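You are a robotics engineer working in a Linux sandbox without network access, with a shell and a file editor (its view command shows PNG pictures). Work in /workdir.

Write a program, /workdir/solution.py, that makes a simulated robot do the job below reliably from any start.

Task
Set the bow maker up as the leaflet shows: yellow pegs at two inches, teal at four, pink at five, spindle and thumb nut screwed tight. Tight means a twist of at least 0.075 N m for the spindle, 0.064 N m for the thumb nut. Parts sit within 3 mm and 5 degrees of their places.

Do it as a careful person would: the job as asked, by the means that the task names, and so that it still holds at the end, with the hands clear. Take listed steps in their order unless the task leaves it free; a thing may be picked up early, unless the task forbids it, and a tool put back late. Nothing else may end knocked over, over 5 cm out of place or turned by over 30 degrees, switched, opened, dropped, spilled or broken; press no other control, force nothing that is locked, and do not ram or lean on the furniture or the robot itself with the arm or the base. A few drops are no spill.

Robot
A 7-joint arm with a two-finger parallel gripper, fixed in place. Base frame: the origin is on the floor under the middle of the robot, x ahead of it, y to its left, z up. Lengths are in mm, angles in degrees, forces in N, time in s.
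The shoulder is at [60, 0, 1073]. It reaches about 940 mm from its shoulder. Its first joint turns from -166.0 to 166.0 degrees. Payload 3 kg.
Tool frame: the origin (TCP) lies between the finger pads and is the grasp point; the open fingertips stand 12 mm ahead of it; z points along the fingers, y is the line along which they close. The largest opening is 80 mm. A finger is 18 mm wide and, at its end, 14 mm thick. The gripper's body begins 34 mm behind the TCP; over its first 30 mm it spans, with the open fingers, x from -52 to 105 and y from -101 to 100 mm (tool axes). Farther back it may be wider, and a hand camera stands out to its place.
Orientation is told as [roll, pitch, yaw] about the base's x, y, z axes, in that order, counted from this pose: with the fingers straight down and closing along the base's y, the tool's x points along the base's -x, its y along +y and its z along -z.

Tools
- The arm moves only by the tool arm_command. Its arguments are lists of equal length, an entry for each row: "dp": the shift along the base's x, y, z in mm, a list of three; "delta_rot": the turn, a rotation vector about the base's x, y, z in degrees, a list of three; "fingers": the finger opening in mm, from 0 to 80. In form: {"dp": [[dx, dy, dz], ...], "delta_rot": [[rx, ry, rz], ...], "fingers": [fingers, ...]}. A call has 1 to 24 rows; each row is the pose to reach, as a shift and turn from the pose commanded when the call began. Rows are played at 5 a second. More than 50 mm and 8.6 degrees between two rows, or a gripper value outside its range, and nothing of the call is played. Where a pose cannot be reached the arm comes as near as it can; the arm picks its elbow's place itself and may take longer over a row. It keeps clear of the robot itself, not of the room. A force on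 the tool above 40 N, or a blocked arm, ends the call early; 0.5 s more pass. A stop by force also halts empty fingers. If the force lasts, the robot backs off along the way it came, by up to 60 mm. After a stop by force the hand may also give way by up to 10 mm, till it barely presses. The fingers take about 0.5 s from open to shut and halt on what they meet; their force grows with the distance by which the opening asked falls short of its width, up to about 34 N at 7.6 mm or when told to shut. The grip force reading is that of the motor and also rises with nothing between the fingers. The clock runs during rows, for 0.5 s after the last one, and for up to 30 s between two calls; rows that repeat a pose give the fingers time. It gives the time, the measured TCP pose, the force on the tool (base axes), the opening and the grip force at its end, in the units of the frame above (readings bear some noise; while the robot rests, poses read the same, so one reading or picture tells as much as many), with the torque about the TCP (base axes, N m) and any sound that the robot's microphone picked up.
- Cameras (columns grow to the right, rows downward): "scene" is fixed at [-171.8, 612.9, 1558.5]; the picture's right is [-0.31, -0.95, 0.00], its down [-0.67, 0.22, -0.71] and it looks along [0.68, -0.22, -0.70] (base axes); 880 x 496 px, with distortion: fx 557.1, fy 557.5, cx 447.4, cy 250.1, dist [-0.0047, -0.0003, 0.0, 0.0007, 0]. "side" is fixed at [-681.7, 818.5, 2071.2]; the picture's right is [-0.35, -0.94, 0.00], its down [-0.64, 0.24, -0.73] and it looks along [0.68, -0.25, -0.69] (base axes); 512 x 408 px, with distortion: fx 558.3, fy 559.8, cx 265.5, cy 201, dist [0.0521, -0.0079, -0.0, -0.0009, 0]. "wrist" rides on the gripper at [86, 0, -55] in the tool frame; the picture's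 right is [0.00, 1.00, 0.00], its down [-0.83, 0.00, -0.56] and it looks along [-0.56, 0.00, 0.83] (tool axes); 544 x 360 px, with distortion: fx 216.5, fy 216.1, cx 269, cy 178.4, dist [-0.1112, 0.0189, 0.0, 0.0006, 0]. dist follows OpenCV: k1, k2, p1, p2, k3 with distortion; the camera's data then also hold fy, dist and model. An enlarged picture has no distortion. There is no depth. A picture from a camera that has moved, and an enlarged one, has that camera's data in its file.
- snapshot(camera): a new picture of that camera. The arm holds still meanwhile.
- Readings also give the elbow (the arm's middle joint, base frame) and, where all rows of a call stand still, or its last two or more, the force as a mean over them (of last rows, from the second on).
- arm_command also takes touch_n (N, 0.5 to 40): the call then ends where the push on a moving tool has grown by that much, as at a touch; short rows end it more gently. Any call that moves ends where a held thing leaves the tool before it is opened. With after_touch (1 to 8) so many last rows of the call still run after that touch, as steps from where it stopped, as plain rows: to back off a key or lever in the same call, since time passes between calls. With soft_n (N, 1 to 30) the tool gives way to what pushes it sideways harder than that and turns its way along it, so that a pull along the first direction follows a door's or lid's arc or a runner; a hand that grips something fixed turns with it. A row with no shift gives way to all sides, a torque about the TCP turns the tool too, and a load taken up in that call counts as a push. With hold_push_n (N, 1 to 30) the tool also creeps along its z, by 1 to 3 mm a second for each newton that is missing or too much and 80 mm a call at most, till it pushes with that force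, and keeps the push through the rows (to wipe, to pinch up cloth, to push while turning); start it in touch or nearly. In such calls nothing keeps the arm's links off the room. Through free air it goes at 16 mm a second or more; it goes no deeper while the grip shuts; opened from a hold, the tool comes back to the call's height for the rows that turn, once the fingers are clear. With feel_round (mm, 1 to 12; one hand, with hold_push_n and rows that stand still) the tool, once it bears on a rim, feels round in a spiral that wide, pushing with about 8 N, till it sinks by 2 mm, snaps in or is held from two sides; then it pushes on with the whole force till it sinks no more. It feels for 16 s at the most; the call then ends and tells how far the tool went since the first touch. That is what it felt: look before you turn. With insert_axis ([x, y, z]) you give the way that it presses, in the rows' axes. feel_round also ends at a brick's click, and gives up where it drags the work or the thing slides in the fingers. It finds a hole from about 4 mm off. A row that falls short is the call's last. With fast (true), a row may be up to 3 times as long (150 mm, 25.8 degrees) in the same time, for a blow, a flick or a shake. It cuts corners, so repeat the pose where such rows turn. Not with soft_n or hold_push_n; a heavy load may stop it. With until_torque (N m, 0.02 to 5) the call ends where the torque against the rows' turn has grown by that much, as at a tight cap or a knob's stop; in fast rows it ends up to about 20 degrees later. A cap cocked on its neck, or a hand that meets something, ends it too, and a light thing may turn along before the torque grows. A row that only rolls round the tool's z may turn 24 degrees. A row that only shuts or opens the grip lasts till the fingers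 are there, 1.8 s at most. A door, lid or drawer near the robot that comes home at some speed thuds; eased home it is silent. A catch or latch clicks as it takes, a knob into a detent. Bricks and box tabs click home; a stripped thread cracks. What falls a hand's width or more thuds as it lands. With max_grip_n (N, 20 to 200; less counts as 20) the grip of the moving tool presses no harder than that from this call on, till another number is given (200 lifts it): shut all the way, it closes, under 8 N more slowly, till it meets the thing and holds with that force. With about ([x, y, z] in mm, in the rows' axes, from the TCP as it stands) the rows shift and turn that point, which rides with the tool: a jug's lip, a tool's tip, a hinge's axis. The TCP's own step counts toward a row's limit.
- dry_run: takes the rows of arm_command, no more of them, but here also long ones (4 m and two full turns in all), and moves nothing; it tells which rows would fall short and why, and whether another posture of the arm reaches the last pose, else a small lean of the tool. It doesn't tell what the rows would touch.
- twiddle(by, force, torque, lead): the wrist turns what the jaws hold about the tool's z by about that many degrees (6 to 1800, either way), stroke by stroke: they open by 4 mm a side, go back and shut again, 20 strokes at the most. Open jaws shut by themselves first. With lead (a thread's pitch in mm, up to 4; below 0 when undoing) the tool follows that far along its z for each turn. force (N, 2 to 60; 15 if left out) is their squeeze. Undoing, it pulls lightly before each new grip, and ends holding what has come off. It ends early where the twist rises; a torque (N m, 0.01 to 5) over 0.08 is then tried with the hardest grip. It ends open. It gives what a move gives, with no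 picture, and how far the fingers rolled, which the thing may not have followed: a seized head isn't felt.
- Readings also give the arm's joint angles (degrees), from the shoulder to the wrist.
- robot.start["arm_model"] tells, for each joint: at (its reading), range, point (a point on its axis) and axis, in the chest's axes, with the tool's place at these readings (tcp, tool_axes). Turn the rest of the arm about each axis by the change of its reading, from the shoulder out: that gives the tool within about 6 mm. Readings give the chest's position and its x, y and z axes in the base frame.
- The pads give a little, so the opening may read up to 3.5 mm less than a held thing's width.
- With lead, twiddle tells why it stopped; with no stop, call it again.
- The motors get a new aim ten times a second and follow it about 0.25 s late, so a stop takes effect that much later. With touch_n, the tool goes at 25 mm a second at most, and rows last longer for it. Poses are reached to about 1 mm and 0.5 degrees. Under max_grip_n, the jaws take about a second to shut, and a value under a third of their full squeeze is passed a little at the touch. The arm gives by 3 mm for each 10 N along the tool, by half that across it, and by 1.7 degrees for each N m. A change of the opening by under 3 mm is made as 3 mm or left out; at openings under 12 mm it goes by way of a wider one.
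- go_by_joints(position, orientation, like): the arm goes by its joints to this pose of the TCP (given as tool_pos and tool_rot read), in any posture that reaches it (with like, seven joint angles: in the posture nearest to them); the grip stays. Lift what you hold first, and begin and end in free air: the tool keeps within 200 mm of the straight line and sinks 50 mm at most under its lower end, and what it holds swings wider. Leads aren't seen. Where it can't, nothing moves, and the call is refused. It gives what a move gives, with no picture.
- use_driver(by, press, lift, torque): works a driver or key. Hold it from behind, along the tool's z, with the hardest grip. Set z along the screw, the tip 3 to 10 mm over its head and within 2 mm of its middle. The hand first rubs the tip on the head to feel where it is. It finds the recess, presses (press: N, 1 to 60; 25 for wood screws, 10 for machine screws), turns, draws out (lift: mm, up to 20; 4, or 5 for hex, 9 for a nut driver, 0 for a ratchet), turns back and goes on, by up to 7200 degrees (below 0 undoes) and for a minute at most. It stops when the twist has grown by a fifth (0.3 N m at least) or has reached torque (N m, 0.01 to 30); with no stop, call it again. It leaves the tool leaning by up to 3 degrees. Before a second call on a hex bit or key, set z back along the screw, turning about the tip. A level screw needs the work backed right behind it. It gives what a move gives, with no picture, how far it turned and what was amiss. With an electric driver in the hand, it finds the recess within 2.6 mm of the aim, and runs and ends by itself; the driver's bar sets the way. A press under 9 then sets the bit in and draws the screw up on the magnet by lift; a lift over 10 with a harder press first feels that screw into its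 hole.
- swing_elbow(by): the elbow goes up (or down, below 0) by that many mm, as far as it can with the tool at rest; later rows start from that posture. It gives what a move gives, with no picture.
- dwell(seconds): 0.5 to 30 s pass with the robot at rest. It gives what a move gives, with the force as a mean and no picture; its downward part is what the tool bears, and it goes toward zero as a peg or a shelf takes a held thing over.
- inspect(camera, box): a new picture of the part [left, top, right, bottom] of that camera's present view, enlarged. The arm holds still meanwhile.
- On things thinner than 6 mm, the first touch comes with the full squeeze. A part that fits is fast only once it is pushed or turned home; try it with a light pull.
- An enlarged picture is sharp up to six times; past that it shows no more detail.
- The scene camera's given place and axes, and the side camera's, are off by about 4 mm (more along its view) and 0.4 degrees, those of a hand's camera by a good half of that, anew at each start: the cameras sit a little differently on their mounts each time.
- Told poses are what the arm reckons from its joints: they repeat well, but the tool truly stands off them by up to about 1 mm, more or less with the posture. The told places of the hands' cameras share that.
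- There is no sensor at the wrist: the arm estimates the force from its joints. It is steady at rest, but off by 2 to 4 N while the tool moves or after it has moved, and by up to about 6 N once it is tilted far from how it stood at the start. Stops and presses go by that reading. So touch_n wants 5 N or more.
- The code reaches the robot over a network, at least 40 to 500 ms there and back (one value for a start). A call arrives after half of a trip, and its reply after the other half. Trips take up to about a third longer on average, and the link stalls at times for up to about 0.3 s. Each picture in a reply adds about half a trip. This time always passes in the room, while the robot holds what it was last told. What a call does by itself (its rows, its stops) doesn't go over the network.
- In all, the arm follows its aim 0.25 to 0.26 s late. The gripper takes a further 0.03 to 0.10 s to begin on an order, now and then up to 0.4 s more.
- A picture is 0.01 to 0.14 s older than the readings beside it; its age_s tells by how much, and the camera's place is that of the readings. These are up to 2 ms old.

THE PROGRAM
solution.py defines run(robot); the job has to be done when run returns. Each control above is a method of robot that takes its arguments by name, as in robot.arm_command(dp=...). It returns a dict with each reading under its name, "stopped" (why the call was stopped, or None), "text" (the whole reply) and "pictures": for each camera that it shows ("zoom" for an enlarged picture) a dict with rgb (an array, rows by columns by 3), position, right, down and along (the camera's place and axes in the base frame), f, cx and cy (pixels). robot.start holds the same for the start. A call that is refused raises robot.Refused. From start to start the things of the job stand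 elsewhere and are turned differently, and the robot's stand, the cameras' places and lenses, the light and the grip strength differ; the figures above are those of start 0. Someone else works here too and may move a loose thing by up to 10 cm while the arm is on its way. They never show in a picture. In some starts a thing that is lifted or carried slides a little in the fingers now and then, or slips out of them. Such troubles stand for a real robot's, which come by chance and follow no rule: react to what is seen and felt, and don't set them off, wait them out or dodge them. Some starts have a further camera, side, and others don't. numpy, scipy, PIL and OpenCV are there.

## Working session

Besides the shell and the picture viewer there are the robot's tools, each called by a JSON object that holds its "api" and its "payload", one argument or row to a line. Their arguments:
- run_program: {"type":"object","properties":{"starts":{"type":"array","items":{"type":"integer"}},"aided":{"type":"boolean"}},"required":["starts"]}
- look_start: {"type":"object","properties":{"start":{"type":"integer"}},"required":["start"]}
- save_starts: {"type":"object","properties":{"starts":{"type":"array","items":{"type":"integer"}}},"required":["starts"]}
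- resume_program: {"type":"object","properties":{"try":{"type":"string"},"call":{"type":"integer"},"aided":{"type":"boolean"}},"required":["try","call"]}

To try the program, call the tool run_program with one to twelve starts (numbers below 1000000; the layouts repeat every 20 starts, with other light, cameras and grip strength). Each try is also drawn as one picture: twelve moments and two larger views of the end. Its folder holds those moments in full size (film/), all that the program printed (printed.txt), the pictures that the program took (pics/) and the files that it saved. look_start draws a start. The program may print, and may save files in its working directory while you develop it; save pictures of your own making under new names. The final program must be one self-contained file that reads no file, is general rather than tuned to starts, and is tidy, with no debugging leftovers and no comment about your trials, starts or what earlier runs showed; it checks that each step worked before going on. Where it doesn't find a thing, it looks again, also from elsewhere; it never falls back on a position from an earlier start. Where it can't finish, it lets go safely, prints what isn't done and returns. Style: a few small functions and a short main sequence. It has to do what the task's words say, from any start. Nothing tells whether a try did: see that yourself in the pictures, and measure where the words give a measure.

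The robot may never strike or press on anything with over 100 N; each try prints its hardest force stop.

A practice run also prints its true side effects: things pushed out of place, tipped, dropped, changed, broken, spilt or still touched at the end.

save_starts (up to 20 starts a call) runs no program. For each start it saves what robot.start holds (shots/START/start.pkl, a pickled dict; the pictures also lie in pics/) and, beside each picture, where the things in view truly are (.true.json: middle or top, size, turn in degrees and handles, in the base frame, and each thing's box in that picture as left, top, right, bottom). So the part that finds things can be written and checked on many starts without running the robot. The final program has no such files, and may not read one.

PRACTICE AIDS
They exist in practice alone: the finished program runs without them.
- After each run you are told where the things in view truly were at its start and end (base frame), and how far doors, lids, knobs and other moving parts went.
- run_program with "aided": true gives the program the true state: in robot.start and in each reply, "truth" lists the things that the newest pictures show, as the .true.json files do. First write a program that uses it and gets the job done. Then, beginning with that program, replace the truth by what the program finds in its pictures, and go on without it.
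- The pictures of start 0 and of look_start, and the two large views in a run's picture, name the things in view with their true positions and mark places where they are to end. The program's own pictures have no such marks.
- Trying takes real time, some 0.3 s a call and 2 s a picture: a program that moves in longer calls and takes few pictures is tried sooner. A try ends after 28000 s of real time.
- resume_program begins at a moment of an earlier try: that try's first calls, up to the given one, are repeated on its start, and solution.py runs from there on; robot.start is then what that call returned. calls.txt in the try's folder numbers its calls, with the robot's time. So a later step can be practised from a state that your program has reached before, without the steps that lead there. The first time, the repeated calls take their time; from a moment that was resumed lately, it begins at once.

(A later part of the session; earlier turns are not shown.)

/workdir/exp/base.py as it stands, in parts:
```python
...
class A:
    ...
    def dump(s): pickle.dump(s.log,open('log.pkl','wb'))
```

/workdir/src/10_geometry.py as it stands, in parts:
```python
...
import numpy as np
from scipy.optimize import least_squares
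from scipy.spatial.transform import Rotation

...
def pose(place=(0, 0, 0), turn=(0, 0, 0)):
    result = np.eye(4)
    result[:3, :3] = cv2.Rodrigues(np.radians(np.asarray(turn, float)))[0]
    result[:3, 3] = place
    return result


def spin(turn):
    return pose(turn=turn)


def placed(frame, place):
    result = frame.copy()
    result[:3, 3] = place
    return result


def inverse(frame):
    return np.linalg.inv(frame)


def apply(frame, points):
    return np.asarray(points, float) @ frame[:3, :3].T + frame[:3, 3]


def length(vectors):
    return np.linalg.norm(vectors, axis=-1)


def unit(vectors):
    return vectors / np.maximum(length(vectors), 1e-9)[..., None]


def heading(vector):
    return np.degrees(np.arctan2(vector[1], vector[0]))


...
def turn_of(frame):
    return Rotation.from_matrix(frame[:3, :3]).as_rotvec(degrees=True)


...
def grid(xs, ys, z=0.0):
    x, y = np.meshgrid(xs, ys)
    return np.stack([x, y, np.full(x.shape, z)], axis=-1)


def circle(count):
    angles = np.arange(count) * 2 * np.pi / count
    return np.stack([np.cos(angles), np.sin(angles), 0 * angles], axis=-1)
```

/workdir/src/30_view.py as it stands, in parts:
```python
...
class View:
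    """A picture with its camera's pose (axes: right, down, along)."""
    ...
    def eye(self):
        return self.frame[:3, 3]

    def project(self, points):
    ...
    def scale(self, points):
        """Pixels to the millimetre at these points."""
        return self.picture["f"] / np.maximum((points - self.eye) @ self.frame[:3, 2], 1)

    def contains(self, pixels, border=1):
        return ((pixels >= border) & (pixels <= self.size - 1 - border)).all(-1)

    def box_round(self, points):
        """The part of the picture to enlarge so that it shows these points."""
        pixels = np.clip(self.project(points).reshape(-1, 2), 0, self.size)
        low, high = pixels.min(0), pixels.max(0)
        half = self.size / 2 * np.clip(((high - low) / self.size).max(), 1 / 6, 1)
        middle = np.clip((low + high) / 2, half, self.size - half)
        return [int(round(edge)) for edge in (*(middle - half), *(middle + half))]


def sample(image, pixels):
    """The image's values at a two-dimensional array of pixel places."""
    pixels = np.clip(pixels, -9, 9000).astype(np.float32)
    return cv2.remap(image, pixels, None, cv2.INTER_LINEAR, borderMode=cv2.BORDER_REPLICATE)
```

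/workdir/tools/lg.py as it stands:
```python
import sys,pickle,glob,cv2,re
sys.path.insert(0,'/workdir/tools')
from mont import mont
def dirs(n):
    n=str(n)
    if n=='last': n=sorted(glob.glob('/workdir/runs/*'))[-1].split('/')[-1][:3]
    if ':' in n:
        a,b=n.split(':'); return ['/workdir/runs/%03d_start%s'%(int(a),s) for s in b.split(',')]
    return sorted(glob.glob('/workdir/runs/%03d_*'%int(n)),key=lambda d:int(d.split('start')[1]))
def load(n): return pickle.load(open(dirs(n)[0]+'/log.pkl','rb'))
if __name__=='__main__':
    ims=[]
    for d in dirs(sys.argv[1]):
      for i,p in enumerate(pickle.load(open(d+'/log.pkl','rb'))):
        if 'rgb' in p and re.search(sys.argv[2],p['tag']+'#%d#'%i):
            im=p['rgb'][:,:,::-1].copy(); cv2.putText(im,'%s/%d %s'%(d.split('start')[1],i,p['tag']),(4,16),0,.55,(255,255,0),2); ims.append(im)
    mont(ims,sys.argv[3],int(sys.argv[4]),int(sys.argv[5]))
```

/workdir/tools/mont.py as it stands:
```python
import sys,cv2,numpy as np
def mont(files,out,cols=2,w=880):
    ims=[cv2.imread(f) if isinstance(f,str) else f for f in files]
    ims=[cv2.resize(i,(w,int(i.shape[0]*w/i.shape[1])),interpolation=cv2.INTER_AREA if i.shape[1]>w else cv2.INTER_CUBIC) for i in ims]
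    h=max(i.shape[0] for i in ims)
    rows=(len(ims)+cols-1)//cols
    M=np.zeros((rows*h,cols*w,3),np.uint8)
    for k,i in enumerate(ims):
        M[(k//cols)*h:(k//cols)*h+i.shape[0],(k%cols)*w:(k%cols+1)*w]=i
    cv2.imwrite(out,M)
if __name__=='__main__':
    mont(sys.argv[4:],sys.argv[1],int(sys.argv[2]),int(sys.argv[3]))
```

View /workdir/v/a.png

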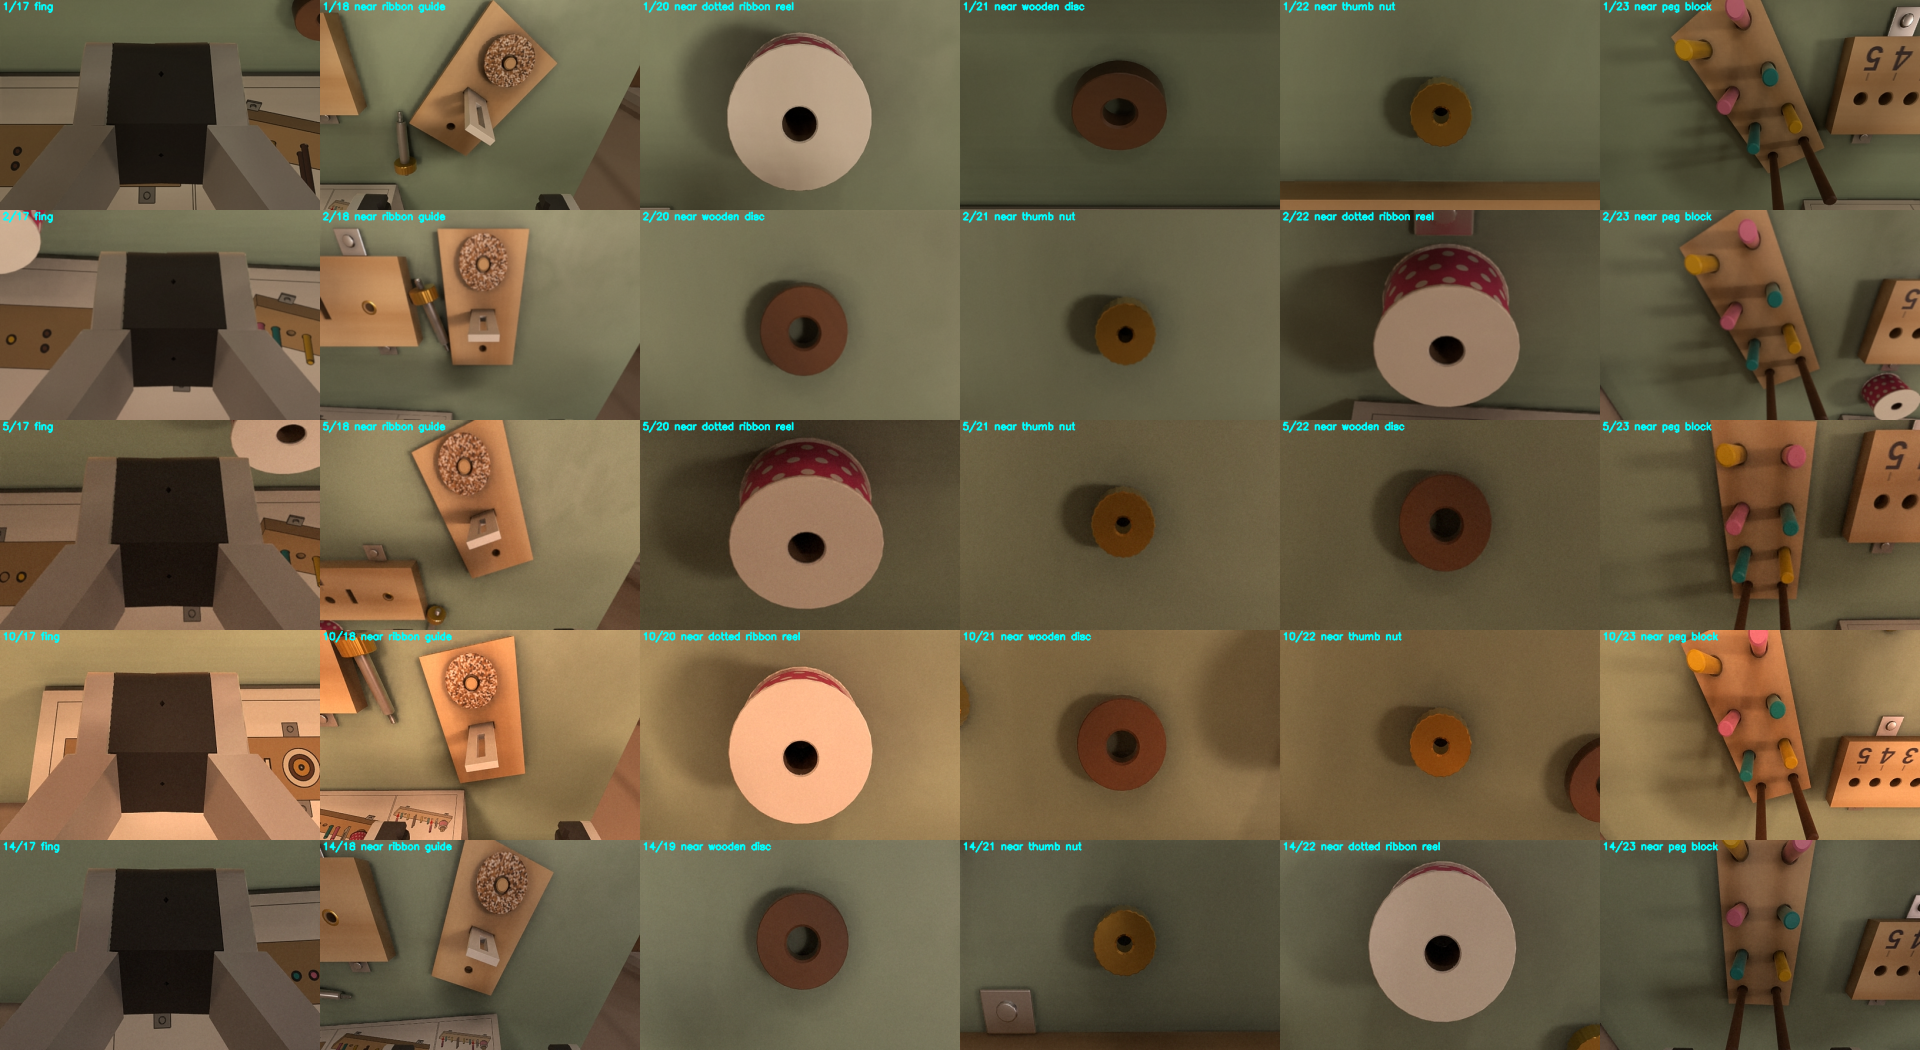

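```bash
cd /workdir && python3 - <<'E'
import json,glob,pickle
for s in (0,20,1,21,2,22,42,62,3,23,43,63,5,25,10,30):
    T={}
    for f in glob.glob(f'shots/{s}/pics/*.true.json'):
        j=json.load(open(f)); j=j if isinstance(j,list) else j.get('things',j)
        for t in j: T[t['name']]=t
    st=pickle.load(open(f'shots/{s}/start.pkl','rb'))
    print(s,{k:v for k,v in T.get('spindle',{}).items() if k not in('name','box','size')},T.get('thumb nut',{}).get('centre'),st['tool_pos'],list(st['pictures']))
print(json.dumps(T,indent=0).replace('\n','')[:3000])
print({k:v for k,v in st.items() if k not in('pictures',)})
E
```

```text
0 {'centre': [396.0, 771.0, 750.0], 'yaw': 173.0, 'tilt': 98, 'foot_top_z': [728.0, 773.0]} [463.0, 302.0, 747.0] [484.3, 101.8, 1007.9] ['scene', 'wrist', 'side']
20 {'centre': [396.0, 771.0, 750.0], 'yaw': 173.0, 'tilt': 98, 'foot_top_z': [728.0, 773.0]} [463.0, 302.0, 747.0] [415.4, -30.0, 1022.5] ['scene', 'wrist', 'side']
1 {'centre': [409.0, 714.0, 750.0], 'yaw': 168.0, 'tilt': 98, 'foot_top_z': [728.0, 773.0]} [478.0, 400.0, 747.0] [182.0, 425.3, 999.7] ['scene', 'wrist', 'side']
21 {'centre': [409.0, 714.0, 750.0], 'yaw': 168.0, 'tilt': 98, 'foot_top_z': [728.0, 773.0]} [478.0, 400.0, 747.0] [387.4, 136.1, 1084.2] ['scene', 'wrist', 'side']
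2 {'centre': [399.0, 614.0, 750.0], 'yaw': -21.0, 'tilt': 98, 'foot_top_z': [725.0, 776.0]} [489.0, 310.0, 747.0] [483.6, -39.9, 1005.5] ['scene', 'wrist', 'side']
22 {'centre': [399.0, 614.0, 750.0], 'yaw': -21.0, 'tilt': 98, 'foot_top_z': [725.0, 776.0]} [489.0, 310.0, 747.0] [243.8, 445.2, 1082.9] ['scene', 'wrist', 'side']
42 {'centre': [399.0, 614.0, 750.0], 'yaw': -21.0, 'tilt': 98, 'foot_top_z': [725.0, 776.0]} [489.0, 310.0, 747.0] [257.6, 355.7, 1012.9] ['scene', 'wrist', 'side']
62 {'centre': [399.0, 614.0, 750.0], 'yaw': -21.0, 'tilt': 98, 'foot_top_z': [725.0, 776.0]} [489.0, 310.0, 747.0] [168.8, 508.9, 1086.8] ['scene', 'wrist', 'side']
3 {'centre': [410.0, 656.0, 751.0], 'yaw': -65.0, 'tilt': 97, 'foot_top_z': [732.0, 771.0]} [506.0, 315.0, 747.0] [71.7, 410.0, 1071.6] ['scene', 'wrist', 'side']
23 {'centre': [410.0, 656.0, 751.0], 'yaw': -65.0, 'tilt': 97, 'foot_top_z': [732.0, 771.0]} [506.0, 315.0, 747.0] [284.8, 457.3, 1006.4] ['scene', 'wrist', 'side']
43 {'centre': [410.0, 656.0, 751.0], 'yaw': -65.0, 'tilt': 97, 'foot_top_z': [732.0, 771.0]} [506.0, 315.0, 747.0] [105.6, 462.0, 1061.3] ['scene', 'wrist', 'side']
63 {'centre': [410.0, 656.0, 751.0], 'yaw': -65.0, 'tilt': 97, 'foot_top_z': [732.0, 771.0]} [506.0, 315.0, 747.0] [87.2, 470.1, 1075.3] ['scene', 'wrist', 'side']
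5 {'centre': [450.0, 639.0, 750.0], 'yaw': -33.0, 'tilt': 98, 'foot_top_z': [728.0, 773.0]} [508.0, 287.0, 747.0] [398.7, 276.5, 1021.7] ['scene', 'wrist', 'side']
25 {'centre': [450.0, 639.0, 750.0], 'yaw': -33.0, 'tilt': 98, 'foot_top_z': [728.0, 773.0]} [508.0, 287.0, 747.0] [370.8, 337.3, 1048.7] ['scene', 'wrist', 'side']
10 {'centre': [297.0, 578.0, 750.0], 'yaw': -19.0, 'tilt': 98, 'foot_top_z': [726.0, 775.0]} [463.0, 178.0, 747.0] [428.2, 228.0, 1017.6] ['scene', 'wrist', 'side']
30 {'centre': [297.0, 578.0, 750.0], 'yaw': -19.0, 'tilt': 98, 'foot_top_z': [726.0, 775.0]} [463.0, 178.0, 747.0] [380.7, 300.7, 1047.7] ['scene', 'wrist', 'side']
{"tall dowel": {"name": "tall dowel","centre": [657.0,213.0,799.0],"size": [10.0,10.0,110.0],"yaw": -27.0,"tilt": 0,"foot_top_z": [744.0,854.0],"box": [439,147,445,197]},"loop peg": {"name": "loop peg","centre": [618.0,135.0,775.0],"size": [12.0,12.0,62.0],"yaw": -27.0,"tilt": 0,"foot_top_z": [744.0,806.0],"box": [484,169,491,195]},"ribbon guide": {"name": "ribbon guide","centre": [258.0,679.0,785.0],"size": [6.0,24.0,82.0],"yaw": 56.0,"tilt": 0,"foot_top_z": [744.0,826.0],"box": [268,389,288,449]},"cork washer": {"name": "cork washer","centre": [232.0,641.0,766.0],"size": [44.0,44.0,4.0],"yaw": -34.0,"tilt": 0,"foot_top_z": [764.0,768.0],"box": [301,419,340,451]},"dotted ribbon reel": {"name": "dotted ribbon reel","centre": [340.0,305.0,760.0],"size": [55.0,55.0,40.0],"yaw": 18.0,"tilt": 0,"foot_top_z": [740.0,780.0],"box": [482,274,521,317]},"wooden disc": {"name": "wooden disc","centre": [421.0,244.0,745.0],"size": [38.0,38.0,10.0],"yaw": 1.0,"tilt": 0,"foot_top_z": [740.0,750.0],"box": [491,256,513,274]},"spindle": {"name": "spindle","centre": [297.0,578.0,750.0],"size": [28.0,28.0,89.0],"yaw": -19.0,"tilt": 98,"foot_top_z":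 [726.0,775.0],"box": [314,376,382,398]},"thumb nut": {"name": "thumb nut","centre": [463.0,178.0,747.0],"size": [26.0,26.0,14.0],"yaw": -97.0,"tilt": 0,"foot_top_z": [740.0,754.0],"box": [511,234,526,248]},"leaflet": {"name": "leaflet","centre": [532.0,623.0,888.0],"size": [420.0,115.0,296.0],"yaw": -45.0,"tilt": 0,"foot_top_z": [740.0,1036.0],"box": [94,70,341,419]},"peg block": {"name": "peg block","centre": [609.0,164.0,748.0],"size": [80.0,176.0,16.0],"yaw": -27.0,"tilt": 0,"foot_top_z": [740.0,756.0],"box": [430,187,527,219]}}
{'stopped': None, 'text': 'clock: 0.0\ntool_pos: [380.7, 300.7, 1047.7]\ntool_rot: [0.0, 0.0, 0.0]\nforce: [0.0, 0.0, 0.0]\nft_torque: [0.0, 0.0, 0.0]\ngripper_width: 79.9\ngripper_force: 0.1\njoint angles: [43.1, -17.0, 0.1, 140.7, 0.0, 56.3, 43.1]\nelbow: [50.0, -8.8, 1398.9]\nchest position: [0.1, 0.1, 1073.0]\nchest axes: [[1.0, 0.0, 0.0], [0.0, 1.0, 0.0], [0.0, 0.0, 1.0]]', 'clock': 0.0, 'tool_pos': [380.7, 300.7, 1047.7], 'tool_rot': [0.0, 0.0, 0.0], 'force': [0.0, 0.0, 0.0], 'ft_torque': [0.0, 0.0, 0.0], 'gripper_width': 79.9, 'gripper_force': 0.1, 'joint angles': [43.1, -17.0, 0.1, 140.7, 0.0, 56.3, 43.1], 'elbow': [50.0, -8.8, 1398.9], 'chest position': [0.1, 0.1, 1073.0], 'chest axes': [[1.0, 0.0, 0.0], [0.0, 1.0, 0.0], [0.0, 0.0, 1.0]], 'arm_model': {'at': [43.08, -17.01, 0.08, 140.72, 0.01, 56.28, 43.14], 'range': [[-164.0, 164.0], [-99.0, 99.0], [-164.0, 164.0], [6.0, 174.0], [-164.0, 164.0], [-33.0, 179.0], [-209.0, 119.0]], 'point': [[60.0, 0.0, 0.0], [60.0, 0.0, 0.0], [-7.5, -63.1, 302.2], [50.0, -9.2, 326.3], [316.5, 240.6, 181.8], [316.5, 240.6, 181.8], [380.7, 300.8, 74.8]], 'axis': [[0.0, 0.0, 1.0], [-0.6831, 0.7303, 0.0], [-0.2136, -0.1998, 0.9563], [-0.6841, 0.7294, -0.0004], [0.6069, 0.5689, -0.5551], [-0.684, 0.7295, -0.0002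], [0.0001, -0.0002, -1.0]], 'slides': [False, False, False, False, False, False, False], 'tcp': [380.7, 300.8, -25.2], 'tool_axes': [[-1.0, -0.0003, -0.0001], [-0.0003, 1.0, -0.0002], [0.0001, -0.0002, -1.0]]}}
```

```bash
cd /workdir
python3 tools/lg.py 12:2,10 'cal' v/a.png 3 544
```

```text
(no output)
```

View /workdir/v/a.png

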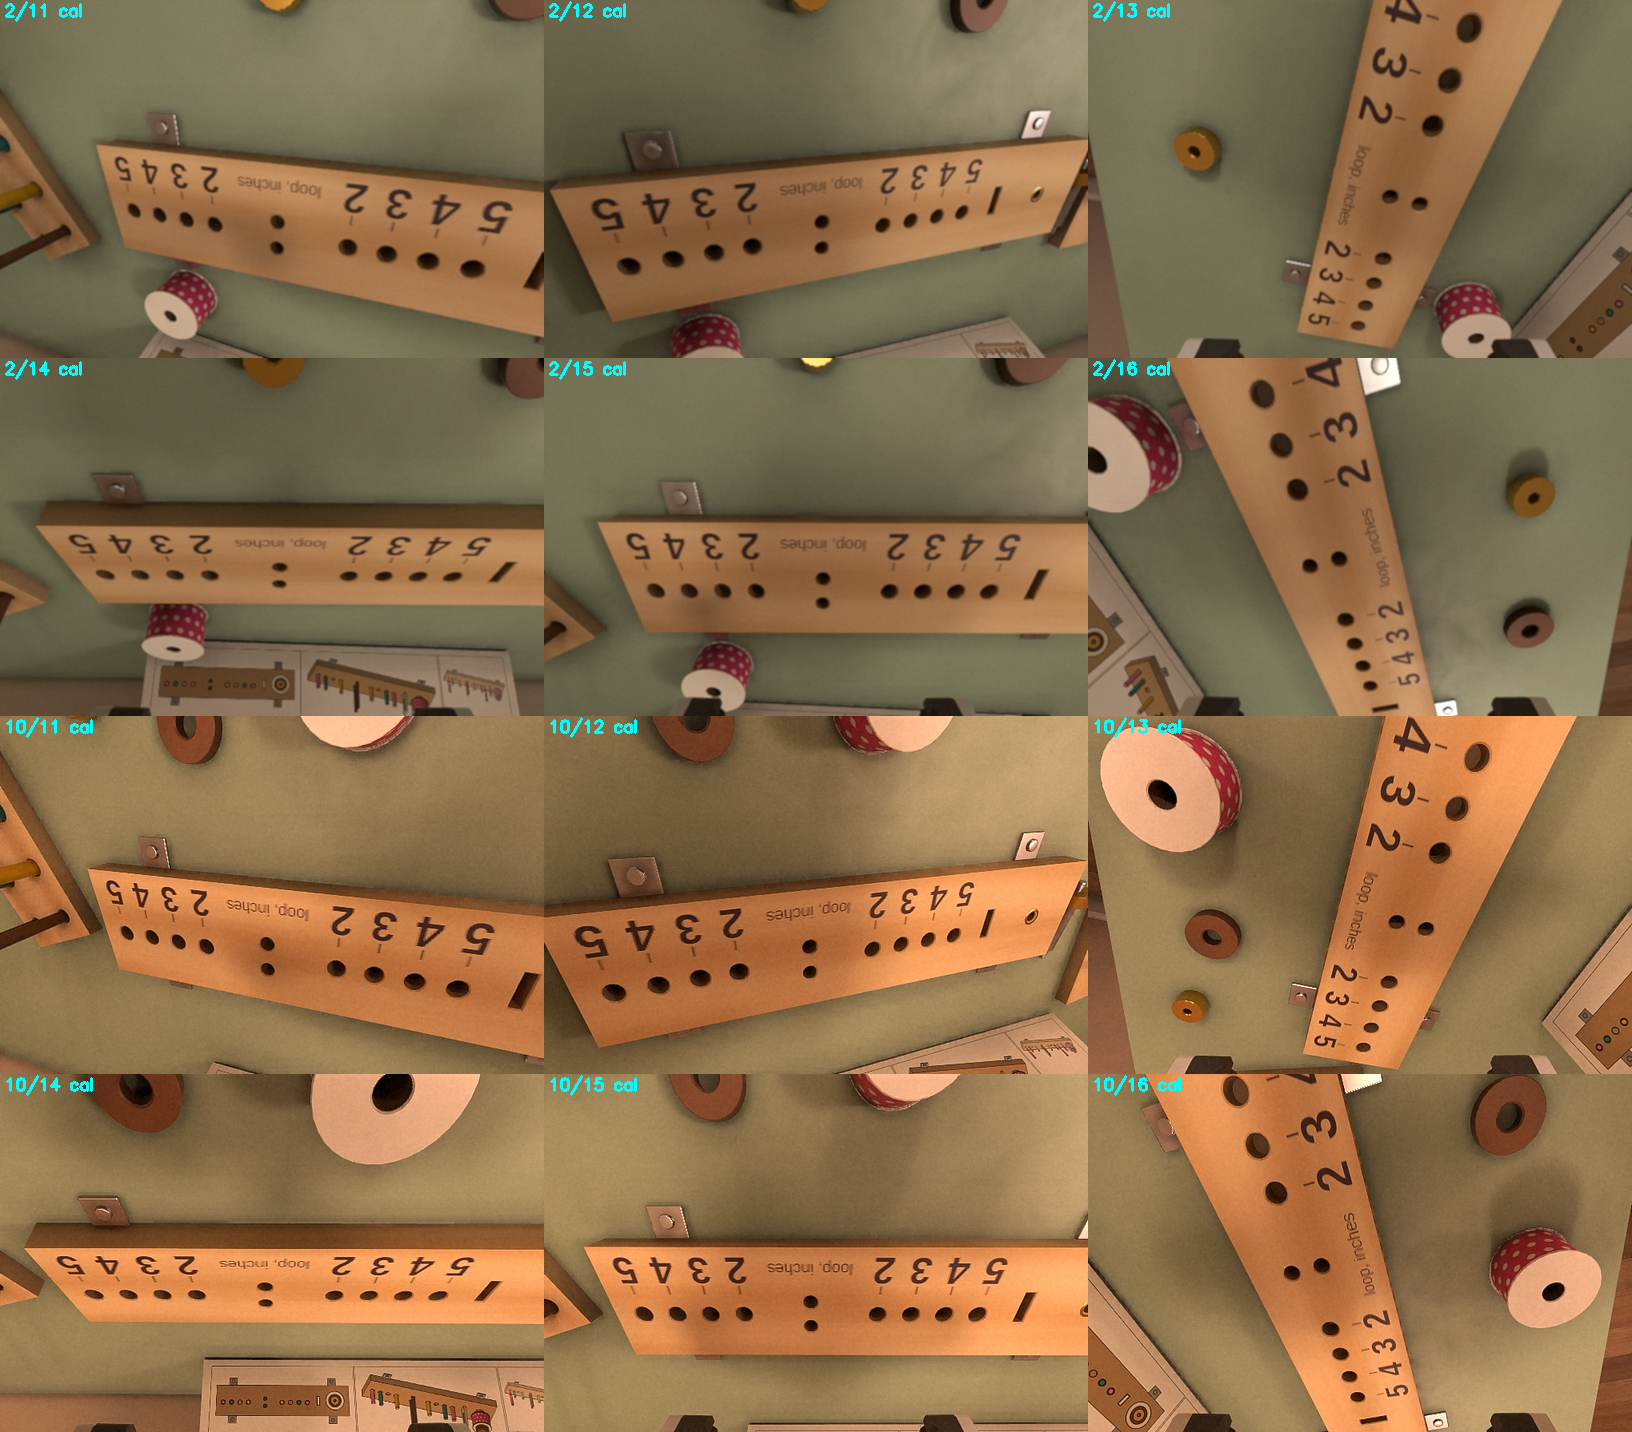

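```bash
cd /workdir && cat > exp/ds.py <<'E'
import sys; sys.path[:0]=['/workdir','/workdir/tools','/workdir/exp']
import glob,pickle,time
for f in sorted(glob.glob('/workdir/src/*.py')): exec(compile(open(f).read(),f,'exec'))
from lg import dirs
from mont import mont
np.set_printoptions(precision=2,suppress=True,linewidth=170)
NOM=np.eye(4); NOM[:3,:3]=np.array([[0,1,0],[-.827,0,-.5622],[-.5622,0,.827]]).T; NOM=pose([85.6,0,-54.7],turn_of(NOM))
def tool(p):
    T=np.eye(4); T[:3,:3]=p['R']; T[:3,3]=p['p']; return T
def logs(n): 
    for d in dirs(n): yield int(d.split('start')[1]),pickle.load(open(d+'/log.pkl','rb'))
E
cat > exp/cal1.py <<'E'
from ds import *
U=np.array([-5,-4,-3,-2,2,3,4,5])*25.4
du=[-0.2,0.67,0.65,0.08,-0.12,0.57,0.62,-0.28]; dv=[0.4,-0.04,0.12,-0.23,-0.16,0.25,0.13,0.59]
marks=np.array([[u+a,-35.3+b,0] for u,a,b in zip(U,du,dv)]+[[u,-20.3,0] for u in U]); half=[(10,10.6)]*8+[(3,4.3)]*8
def meas(v,B,n):
    out=[]
    for k,(m,h) in enumerate(zip(marks[:n],half)):
        m=m.copy()
        for it in range(3):
            G=m+grid(np.arange(-h[0],h[0]+.01,.2),np.arange(-h[1],h[1]+.01,.2)); u=v.project(apply(B,G))
            if not v.contains(u).all(): break
            g=sample(v.rgb,u)[...,0]; hi=np.percentile(g,75); lo=np.percentile(g,1); w=np.clip(((hi-g)/(hi-lo)-.25)/.5,0,1)
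            c=(G*w[...,None]).sum((0,1))/w.sum()
            if k>=8: m=c
        else: out.append((k,v.project(apply(B,c))))
    return out
OUT={}
for s,L in logs(12):
    P=[p for p in L if p['tag']=='cal']; V=[View(p) for p in P]; B0=L[0]['board']
    # coarse
    v=View(P[4],tool(P[4])@NOM); dark=np.array([[u,y,0] for u in U for y in(0,)]+[[0,10.5,0],[0,-10.5,0]]); g=cv2.GaussianBlur(v.rgb[...,0],(0,0),3)
    c=[(a,b,t) for a in range(-12,13) for b in range(-12,13) for t in np.arange(-2,2.1,1)]
    a,b,t=c[np.argmin(sample(g,v.project(np.array([apply(B0@pose([a,b,0],t*Z),dark) for a,b,t in c]))).sum(1))]; B0=B0@pose([a,b,0],t*Z)
    x=np.zeros(10)
    for it in range(4):
        for v,p in zip(V,P): v.frame=tool(p)@NOM@pose(x[4:7],x[7:])
        O=[meas(v,B0@pose(x[:3],x[3]*Z),8 if it<2 else 16) for v in V]
        def res(x):
            r=[]
            for v,p,o in zip(V,P,O):
                v.frame=tool(p)@NOM@pose(x[4:7],x[7:]); Q=apply(B0@pose(x[:3],x[3]*Z),marks[[k for k,_ in o]]); r.append((v.project(Q)-[u for _,u in o])/v.scale(Q)[:,None])
            return np.concatenate(r).ravel()
        x=least_squares(res,x,loss='soft_l1',f_scale=.3).x
    B=B0@pose(x[:3],x[3]*Z); OUT[s]=(B,NOM@pose(x[4:7],x[7:]))
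    print(s,(a,b,t),B[:3,3],round(heading(B[:3,0]),2),x[4:],round(np.sqrt((res(x)**2).mean()),2),(inverse(NOM)@inverse(tool(L[1]))@View(L[1]).frame)[:3,3])
pickle.dump(OUT,open('exp/cal.pkl','wb'))
E
python3 exp/cal1.py
```

```text
1 (2, 11, np.float64(0.0)) [549.52 447.83 762.31] -45.4 [ 1.24 -1.3  -0.75 -0.25 -0.18  0.24] 0.16 [ 0.7  -0.33 -0.23]
2 (-4, 0, np.float64(0.0)) [585.91 412.69 762.23] -45.19 [-2.2  -1.91 -5.29  0.14  0.11  0.09] 0.23 [-0.9  -0.25 -0.17]
3 (-3, 0, np.float64(0.0)) [550.05 448.41 761.67] -44.95 [-0.45 -1.89  1.42 -0.1   0.26 -0.07] 0.14 [0.1  0.33 0.59]
5 (10, -1, np.float64(0.0)) [584.9  413.76 762.36] -45.1 [-0.44  1.66  4.77 -0.05 -0.02  0.29] 0.17 [-0.15  0.41  0.28]
6 (-5, -4, np.float64(0.0)) [550.29 307.84 762.98] -44.75 [ 0.36  0.99  2.34 -0.22  0.19 -0.13] 0.15 [0.4  0.22 0.03]
8 (-10, -4, np.float64(0.0)) [479.12 306.9  762.29] -44.99 [ 1.51  2.28  4.26 -0.16  0.01  0.02] 0.22 [0.5  0.47 0.56]
10 (6, 6, np.float64(0.0)) [479.66 377.58 762.49] -44.98 [-0.26 -1.2  -1.37 -0.11  0.08  0.07] 0.12 [-0.8   0.22  0.03]
12 (3, 2, np.float64(0.0)) [621.93 306.87 762.2 ] -45.24 [ 0.8  -2.19  4.45 -0.2  -0.25  0.23] 0.14 [ 0.04 -0.75 -0.33]
14 (6, -5, np.float64(0.0)) [ 555.31 -121.85  761.94] -89.85 [-0.81  2.12  2.52 -0.19  0.11 -0.1 ] 0.19 [ 0.15 -0.71 -0.73]
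15 (9, -4, np.float64(0.0)) [655.48 342.53 761.9 ] -44.91 [ 1.95 -1.15 -2.94  0.19  0.14  0.04] 0.19 [-0.55  0.08  0.06]
16 (-12, -11, np.float64(0.0)) [479.38 377.62 763.29] -44.82 [-1.39  0.98  3.02 -0.13  0.21 -0.05] 0.19 [ 0.   -0.72 -0.37]
18 (-5, -2, np.float64(0.0)) [478.67 377.64 762.36] -44.84 [-0.4   1.6   5.88  0.12 -0.16 -0.44] 0.19 [0.45 0.28 0.31]
```

```bash
cd /workdir && cat > exp/t1.py <<'E'
from ds import *
C=pickle.load(open('exp/cal.pkl','rb'))
xs=np.arange(-262,162,.25); ys=np.arange(70,-80,-.25); G=grid(xs,ys); acc=0; W=0
import collections
S=collections.defaultdict(list)
for s,L in logs(12):
    B,M=C[s]; T=L[0]['all']
    tab=[]
    for p in L[3:]:
        v=View(p,tool(p)@M)
        if p['tag'] in('cal','near spindle','near ribbon guide','far spindle'):
            Q=apply(B,G); u=v.project(Q); w=(v.contains(u)*v.scale(Q)**3*unit(v.eye-Q)[...,2]**4)[...,None]; acc=acc+w*sample(v.rgb,u); W=W+w
        Q=apply(B,grid(np.arange(-400,400,10),np.r_[-170:-80:5,70:120:5],-22)); u=v.project(Q); c=sample(v.rgb,u)[v.contains(u)]
        if len(c)>40: tab.append(np.median(c,0))
    t=np.log(tab); f=np.c_[t[:,0]-t[:,1],t[:,2]-t[:,1],t[:,1]]; print(s,np.median(f,0),np.percentile(f,10,0),np.percentile(f,90,0))
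im=(acc/(W+1e-9)); np.save('exp/board.npy',im); cv2.imwrite('v/a.png',im[...,::-1].astype(np.uint8))
E
python3 exp/t1.py
```

```text
1 [ 0.01 -0.33  4.59] [-0.   -0.35  4.37] [ 0.03 -0.31  4.71]
2 [ 0.05 -0.29  4.72] [ 0.03 -0.31  4.49] [ 0.08 -0.27  4.78]
3 [ 0.09 -0.34  4.55] [ 0.09 -0.36  4.28] [ 0.13 -0.33  4.65]
5 [ 0.13 -0.36  4.57] [ 0.11 -0.38  4.38] [ 0.17 -0.35  4.67]
6 [ 0.08 -0.34  4.89] [ 0.07 -0.38  4.76] [ 0.1  -0.31  5.  ]
8 [ 0.08 -0.29  4.76] [ 0.07 -0.3   4.63] [ 0.1  -0.27  4.89]
10 [ 0.2  -0.42  4.84] [ 0.19 -0.45  4.67] [ 0.23 -0.41  4.95]
12 [ 0.09 -0.34  4.9 ] [ 0.08 -0.35  4.65] [ 0.14 -0.31  4.99]
14 [ 0.03 -0.28  4.51] [ 0.02 -0.29  4.33] [ 0.05 -0.26  4.66]
15 [ 0.09 -0.36  4.7 ] [ 0.08 -0.39  4.48] [ 0.11 -0.35  4.77]
16 [ 0.08 -0.33  4.81] [ 0.07 -0.37  4.48] [ 0.1  -0.3   4.95]
18 [ 0.08 -0.33  4.78] [ 0.07 -0.34  4.61] [ 0.11 -0.32  4.9 ]
```

View /workdir/v/a.png

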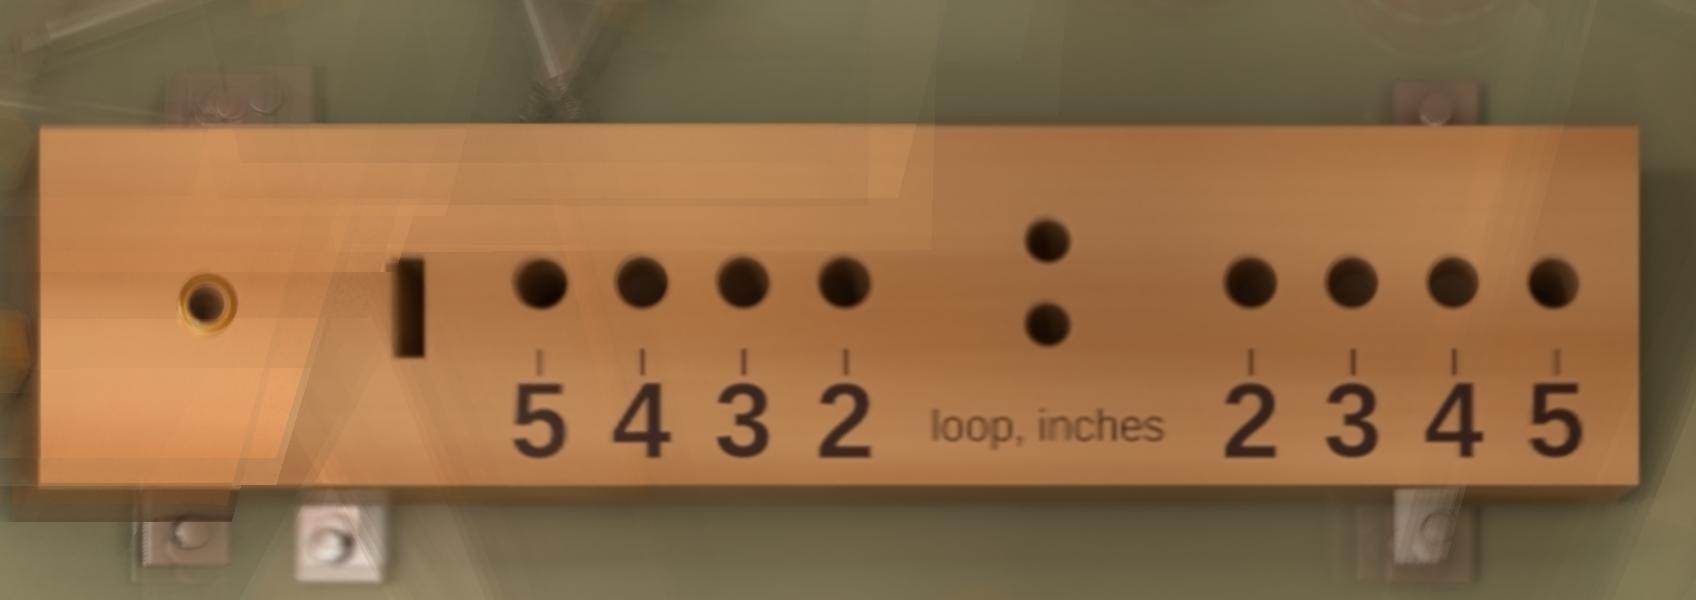

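```bash
cd /workdir && cat > src/20_things.py <<'E'
# ---------------------------------------------------------------- shapes

@dataclass(frozen=True, eq=False)
class Solid:
    """A box, or a cylinder round z, in the axes of the thing that it belongs to."""
    middle: np.ndarray
    half: np.ndarray
    round: bool
    colour: str

    def distance(self, points):
        """How far points lie outside it."""
        local = np.abs(points - self.middle)
        if self.round:
            gaps = [np.hypot(local[..., 0], local[..., 1]) - self.half[0], local[..., 2] - self.half[2]]
        else:
            gaps = [local[..., axis] - self.half[axis] for axis in range(3)]
        return np.sqrt(sum(np.maximum(gap, 0) ** 2 for gap in gaps)) + np.minimum(np.maximum.reduce(gaps), 0)

    def entry(self, eye, rays):
        """At which multiple of each ray from the eye it is met (infinity for a miss)."""
        start, rays = eye - self.middle, rays + 1e-9
        ends = (-self.half - start) / rays, (self.half - start) / rays
        near, far = np.minimum(*ends).max(-1), np.maximum(*ends).min(-1)
        if self.round:
            a, b = (rays[..., :2] ** 2).sum(-1), rays[..., :2] @ start[:2]
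            root = np.sqrt(np.maximum(b * b - a * (start[:2] @ start[:2] - self.half[0] ** 2), 0))
            near, far = np.maximum(near, (-b - root) / a), np.minimum(far, (root - b) / a)
        return np.where((near < far) & (near > 0), near, np.inf)

    def edges(self, step, eye=None):
        """Points on its edges and their directions; a cylinder's flanks are those seen from the eye."""
        if self.round:
            radius, rise = self.half[0], self.half[2] * Z
            rim = circle(max(12, int(2 * np.pi * radius / step)))
            points, along = [rim * radius - rise, rim * radius + rise], [np.cross(Z, rim)] * 2
            flanks = circle(8)
            if eye is not None:
                toward = (eye - self.middle) * [1, 1, 0]
                angle = np.degrees(np.arccos(radius / max(length(toward), radius)))
                flanks = [apply(spin(side * angle * Z), unit(toward)) for side in (-1, 1)]
            lines = [(radius * flank, rise) for flank in flanks]
        else:
            points, along = [], []
            lines = [(np.roll([0, a, b], axis) * self.half, np.roll(X, axis) * self.half)
                     for axis in range(3) for a in (-1, 1) for b in (-1, 1)]
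        for middle, reach in lines:
            shares = spread(length(reach), step) / length(reach)
            points.append(middle + shares[:, None] * reach)
            along.append(np.tile(unit(reach), (len(shares), 1)))
        return np.vstack(points) + self.middle, np.vstack(along)

    def filling(self, step):
        """Points spread evenly through it."""
        points = np.array(list(itertools.product(*(spread(half, min(step, 2 * half)) for half in self.half))))
        return points[self.distance(points + self.middle) < 0] + self.middle


def spread(half, step):
    count = int(round(2 * half / step))
    return half * (2 * np.arange(count) + 1 - count) / max(count, 1)


def slab(xs, ys, zs, colour=""):
    return Solid(np.mean([xs, ys, zs], axis=1), np.ptp([xs, ys, zs], axis=1) / 2, False, colour)


def rod(width, zs, colour="", x=0.0, y=0.0):
    return Solid(np.array([x, y, np.mean(zs)]), np.array([width, width, np.ptp(zs)]) / 2, True, colour)


def hole(width, z, x=0.0, y=0.0):
    return rod(width, (z - 0.02, z + 0.02), "hole", x, y)


@dataclass(eq=False)
class Thing:
    name: str
    solids: list
    frame: np.ndarray = None

    def at(self, frame):
        return replace(self, frame=frame)

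    @property
    def place(self):
        return self.frame[:3, 3]

    @property
    def body(self):
        return [solid for solid in self.solids if solid.colour != "hole"]

    def outline(self, step=4.0):
        return apply(self.frame, np.vstack([solid.edges(step)[0] for solid in self.body]))

    def distance(self, points):
        local = apply(inverse(self.frame), points)
        return np.minimum.reduce([solid.distance(local) for solid in self.body])

    def entries(self, eye, rays):
        back = inverse(self.frame)
        eye, rays = apply(back, eye), rays @ self.frame[:3, :3]
        return np.array([solid.entry(eye, rays) for solid in self.body])


# ---------------------------------------------------------------- the kit

INCH = 25.4
BOARD_HEIGHT, HOLE_DEPTH = 22.0, 18.0
PEG_HOLES = [(side * inches * INCH, 0.0) for side in (-1, 1) for inches in (2, 3, 4, 5)]
DOWEL_HOLES = [(0.0, 10.5), (0.0, -10.5)]
INSERT, SLOT = (-210.0, -6.0), (-160.0, -6.0)

BOARD = [slab((-252, 148), (-51, 39), (-BOARD_HEIGHT, 0), "wood"),
         slab((-163.5, -156.5), (-18.5, 6.5), (-0.02, 0.02), "hole"), hole(15, 0, *INSERT),
         *(hole(13, 0, *at) for at in PEG_HOLES), *(hole(11, 0, *at) for at in DOWEL_HOLES)]
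PEG_BLOCK = [slab((-40, 40), (-88, 88), (-16, 0), "wood")]
SPINDLE_BLOCK = [slab((-40, 40), (-70, 70), (-16, 0), "wood"), rod(11, (0, 16), "wood", 0, -44), hole(9, 0, 0, 44)]
LEAFLET = [slab((-210, 210), (0, 3), (0, 302), "white")]
SPINDLE = [rod(28, (-6, 6), "brass"), rod(12, (6, 61), "steel"), rod(8, (-15, -6), "steel"), rod(6, (61, 74), "steel")]
WASHER = [rod(44, (-2, 2), "cork"), hole(13.5, -2), hole(13.5, 2)]
REEL = [rod(52, (-18, 18), "reel"), rod(55, (-20, -18), "reel"), rod(55, (18, 20), "reel"),
        hole(13.5, -20), hole(13.5, 20)]
DISC = [rod(38, (-5, 5), "brown"), hole(13.5, -5), hole(13.5, 5)]
NUT = [rod(26, (-7, 7), "brass"), hole(7, -7), hole(7, 7)]
GUIDE = [slab((-3, 3), (-12, 12), (-41, 41), "white")]
DOWEL = [rod(10, (-55, 55), "dowel")]
E
cat > src/40_edges.py <<'E'
# ---------------------------------------------------------------- fitting a shape to the edges in pictures

class Trace:
    """The visible outline of a thing in a view, and the edges of the picture that lie near each of its points."""

    def __init__(self, view, thing, others, reach):
        eye = apply(inverse(thing.frame), view.eye)
        parts = [solid.edges(np.clip(solid.half.max() / 20, 1.2, 6), eye) for solid in thing.solids]
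        points = apply(thing.frame, np.vstack([part[0] for part in parts]))
        along = np.vstack([part[1] for part in parts]) @ thing.frame[:3, :3].T
        seen = view.contains(view.project(points), 4) & ~view.hidden(points, [thing, *others])
        self.points, along = points[seen], along[seen]
        self.across = unit(np.cross(along, self.points - view.eye))
        self.offsets = self.strengths = np.zeros((0, 5))
        self.pixel = 1 / view.scale(self.points)
        if seen.any():
            self.find_edges(view, along, reach)

    def find_edges(self, view, along, reach):
        step = max(np.median(self.pixel) / 2, 0.07)
        offsets = step * np.arange(-int(reach / step) - 4, int(reach / step) + 5)
        lines = self.points[:, None] + offsets[:, None] * self.across[:, None]
        colours = np.mean([sample(view.rgb, view.project(lines + shift * max(0.3, 1.5 * step) * along[:, None]))
                           for shift in range(-2, 3)], axis=0)
        change = length(gaussian_filter1d(colours, 2.0, axis=1, order=1, mode="nearest") @ CONTRAST.T)
        before, here, after = change[:, :-2], change[:, 1:-1], change[:, 2:]
        contrast = here / (colours[:, 1:-1].mean(-1) + 25) * ((here > before) & (here >= after))
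        exact = offsets[1:-1] + step * (after - before) / np.maximum(2 * (2 * here - before - after), 1e-6)
        best = np.argsort(-contrast, axis=1)[:, :5]
        self.offsets = np.take_along_axis(exact, best, 1)
        self.strengths = 1 - np.exp(-(np.take_along_axis(contrast, best, 1) / 0.025) ** 2)

    def slopes(self, frame):
        """How far each point moves across its edge for a shift along, or a turn about, the axes of a frame."""
        moments = np.cross(self.points - frame[:3, 3], self.across)
        return np.hstack([self.across @ frame[:3, :3], np.radians(moments @ frame[:3, :3])])


CONTRAST = np.array([[0.33, 0.33, 0.33], [1.8, -1.8, 0], [0.6, 0.6, -1.2]])


def align(traces, slopes, doubt, blur):
    """The change, of about the size of the doubt, that lays the outlines on the edges, and the share that then fits."""
    offsets, strengths, pixel = (np.concatenate([getattr(trace, name) for trace in traces])
                                 for name in ("offsets", "strengths", "pixel"))
    if len(offsets) < 12:
        return 0 * doubt, 0.0
    slopes = np.vstack(slopes) * doubt

    def matches(change, width):
        return strengths * np.exp(-0.5 * ((offsets - (slopes @ change)[:, None]) / np.maximum(width, 0.6 * pixel)[:, None]) ** 2)

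    trials = np.random.default_rng(0).normal(size=(400, len(doubt))) * np.linspace(0, 1.2, 400)[:, None] ** 0.5
    change = max(trials, key=lambda trial: matches(trial, blur).max(1).mean() - 0.003 * trial @ trial)
    for width in np.geomspace(1.5 * blur, blur / 2, 12):
        match = matches(change, width)
        weights, aims = match.max(1) / np.maximum(width, 0.6 * pixel) ** 2, offsets[np.arange(len(match)), match.argmax(1)]
        weighted = slopes.T * weights * 20 / len(match)
        change = np.linalg.solve(weighted @ slopes + np.eye(len(doubt)), weighted @ aims)
    return change * doubt, matches(change, blur).max(1).mean()


def fit(thing, views, others, doubt, axes=None):
    """The thing's pose by the views, and how well it fits. The doubt is that of its pose, in the given axes."""
    doubt = np.array(doubt, float)
    for blur, share in ((max(doubt[:3].max() / 3, 0.5), 1.0), (0.4, 0.4)):
        pivot = placed(np.eye(4) if axes is None else axes, thing.place)
        traces = [Trace(view, thing, others, 7 * blur) for view in views]
        change, quality = align(traces, [trace.slopes(pivot) for trace in traces], share * doubt, blur)
        thing = thing.at(pivot @ pose(change[:3], change[3:]) @ inverse(pivot) @ thing.frame)
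    return thing.frame, quality
E
python3 - <<'E'
import re
p='src/10_geometry.py'; s=open(p).read()
s=s.replace("from scipy.optimize import least_squares\n","from scipy.ndimage import gaussian_filter1d\nfrom scipy.optimize import least_squares\n"); open(p,'w').write(s)
p='src/30_view.py'; s=open(p).read()
s=s.replace('''    def box_round(''','''    def hidden(self, points, things):
        rays = points - self.eye
        first = np.min([thing.entries(self.eye, rays).min(0) for thing in things], axis=0)
        return (1 - first) * length(rays) > 0.4

    def box_round('''); open(p,'w').write(s)
E
cat >> exp/ds.py <<'E'
def draw(v,things,others=(),k=1,col=(0,255,255),im=None):
    if im is None: im=cv2.resize(v.rgb[...,::-1].astype(np.uint8),None,fx=k,fy=k,interpolation=cv2.INTER_CUBIC)
    for t in things:
        tr=Trace(v,t,[o for o in list(others)+list(things) if o is not t],1)
        for u in v.project(tr.points): cv2.circle(im,tuple(int(round(a)) for a in ((u+.5)*k-.5)*8),4,col,-1,cv2.LINE_AA,3)
    return im
def label(im,t): cv2.putText(im,t,(4,18),0,.6,(255,255,0),2); return im
E
cat > exp/cal2.py <<'E'
from ds import *
C=pickle.load(open('exp/cal.pkl','rb')); OUT={}; RES=[]
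for s,L in logs(12):
    t0=time.time()
    P=[p for p in L if p['tag']=='cal']; M=NOM; V=[View(p,tool(p)@M) for p in P]; b=Thing('board',BOARD,L[0]['board'])
    sv=[p for p in L if p['tag']=='survey'][1]
    b.frame,q0=fit(b,[View(sv,tool(sv)@M)],[],[9,9,2,0,0,1.5])
    for blur,sh in((1.5,1),(.7,.5),(.4,.5),(.4,.5)):
        for v,p in zip(V,P): v.frame=tool(p)@M
        tr=[Trace(v,b,[],7*blur) for v in V]
        c,q=align(tr,[np.hstack([t.slopes(b.frame),-t.slopes(v.frame)]) for t,v in zip(tr,V)],sh*np.array([3,3,3,0,0,.5,3,3,4,.4,.4,.4]),blur)
        b.frame=b.frame@pose(c[:3],c[3:6]); M=M@pose(c[6:9],c[9:])
    dB=inverse(C[s][0])@b.frame; dM=M@inverse(C[s][1]); OUT[s]=b.frame,M
    print(s,round(q0,2),round(q,2),dB[:3,3],turn_of(dB)[2].round(2),dM[:3,3],turn_of(dM),round(time.time()-t0,1))
pickle.dump(OUT,open('exp/cal2.pkl','wb'))
E
python3 exp/cal2.py
```

```text
1 0.82 0.83 [-0.29 -0.05 -0.89] 0.25 [-0.12  0.01 -0.34] [ 0.01  0.08 -0.23] 1.1
2 0.64 0.71 [-0.12 -0.13 -0.65] 0.06 [ 0.05  0.41 -0.28] [ 0.16  0.03 -0.01] 1.1
3 0.82 0.81 [-0.14 -0.1  -0.67] -0.15 [-0.04  0.21 -0.41] [0.07 0.04 0.19] 1.1
5 0.68 0.75 [-0.23 -0.08 -0.63] 0.23 [ 0.1   0.03 -0.32] [ 0.03 -0.02 -0.21] 1.1
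6 0.79 0.8 [-0.12 -0.1  -0.65] -0.15 [-0.01  0.2  -0.28] [0.1  0.02 0.16] 1.0
8 0.69 0.71 [-0.22 -0.12 -0.67] -0.03 [ 0.15 -0.08 -0.12] [-0.02 -0.05  0.03] 1.0
10 0.83 0.84 [-0.07 -0.04 -0.88] 0.03 [ 0.    0.2  -0.27] [0.08 0.03 0.02] 1.0
12 0.74 0.79 [-0.24 -0.06 -0.59] 0.29 [-0.16 -0.05 -0.44] [ 0.02  0.08 -0.28] 1.1
14 0.86 0.82 [-0.03 -0.1  -0.82] -0.15 [ 0.02  0.14 -0.28] [ 0.06 -0.    0.17] 1.1
15 0.83 0.81 [-0.11 -0.08 -0.93] -0.02 [-0.17  0.09 -0.16] [0.04 0.07 0.02] 1.1
16 0.77 0.8 [-0.1   0.   -0.79] -0.15 [ 0.05  0.27 -0.37] [0.09 0.01 0.18] 1.0
18 0.77 0.79 [-0.13 -0.1  -0.6 ] -0.25 [ 0.34 -0.03 -0.32] [-0.02 -0.12  0.26] 1.1
```

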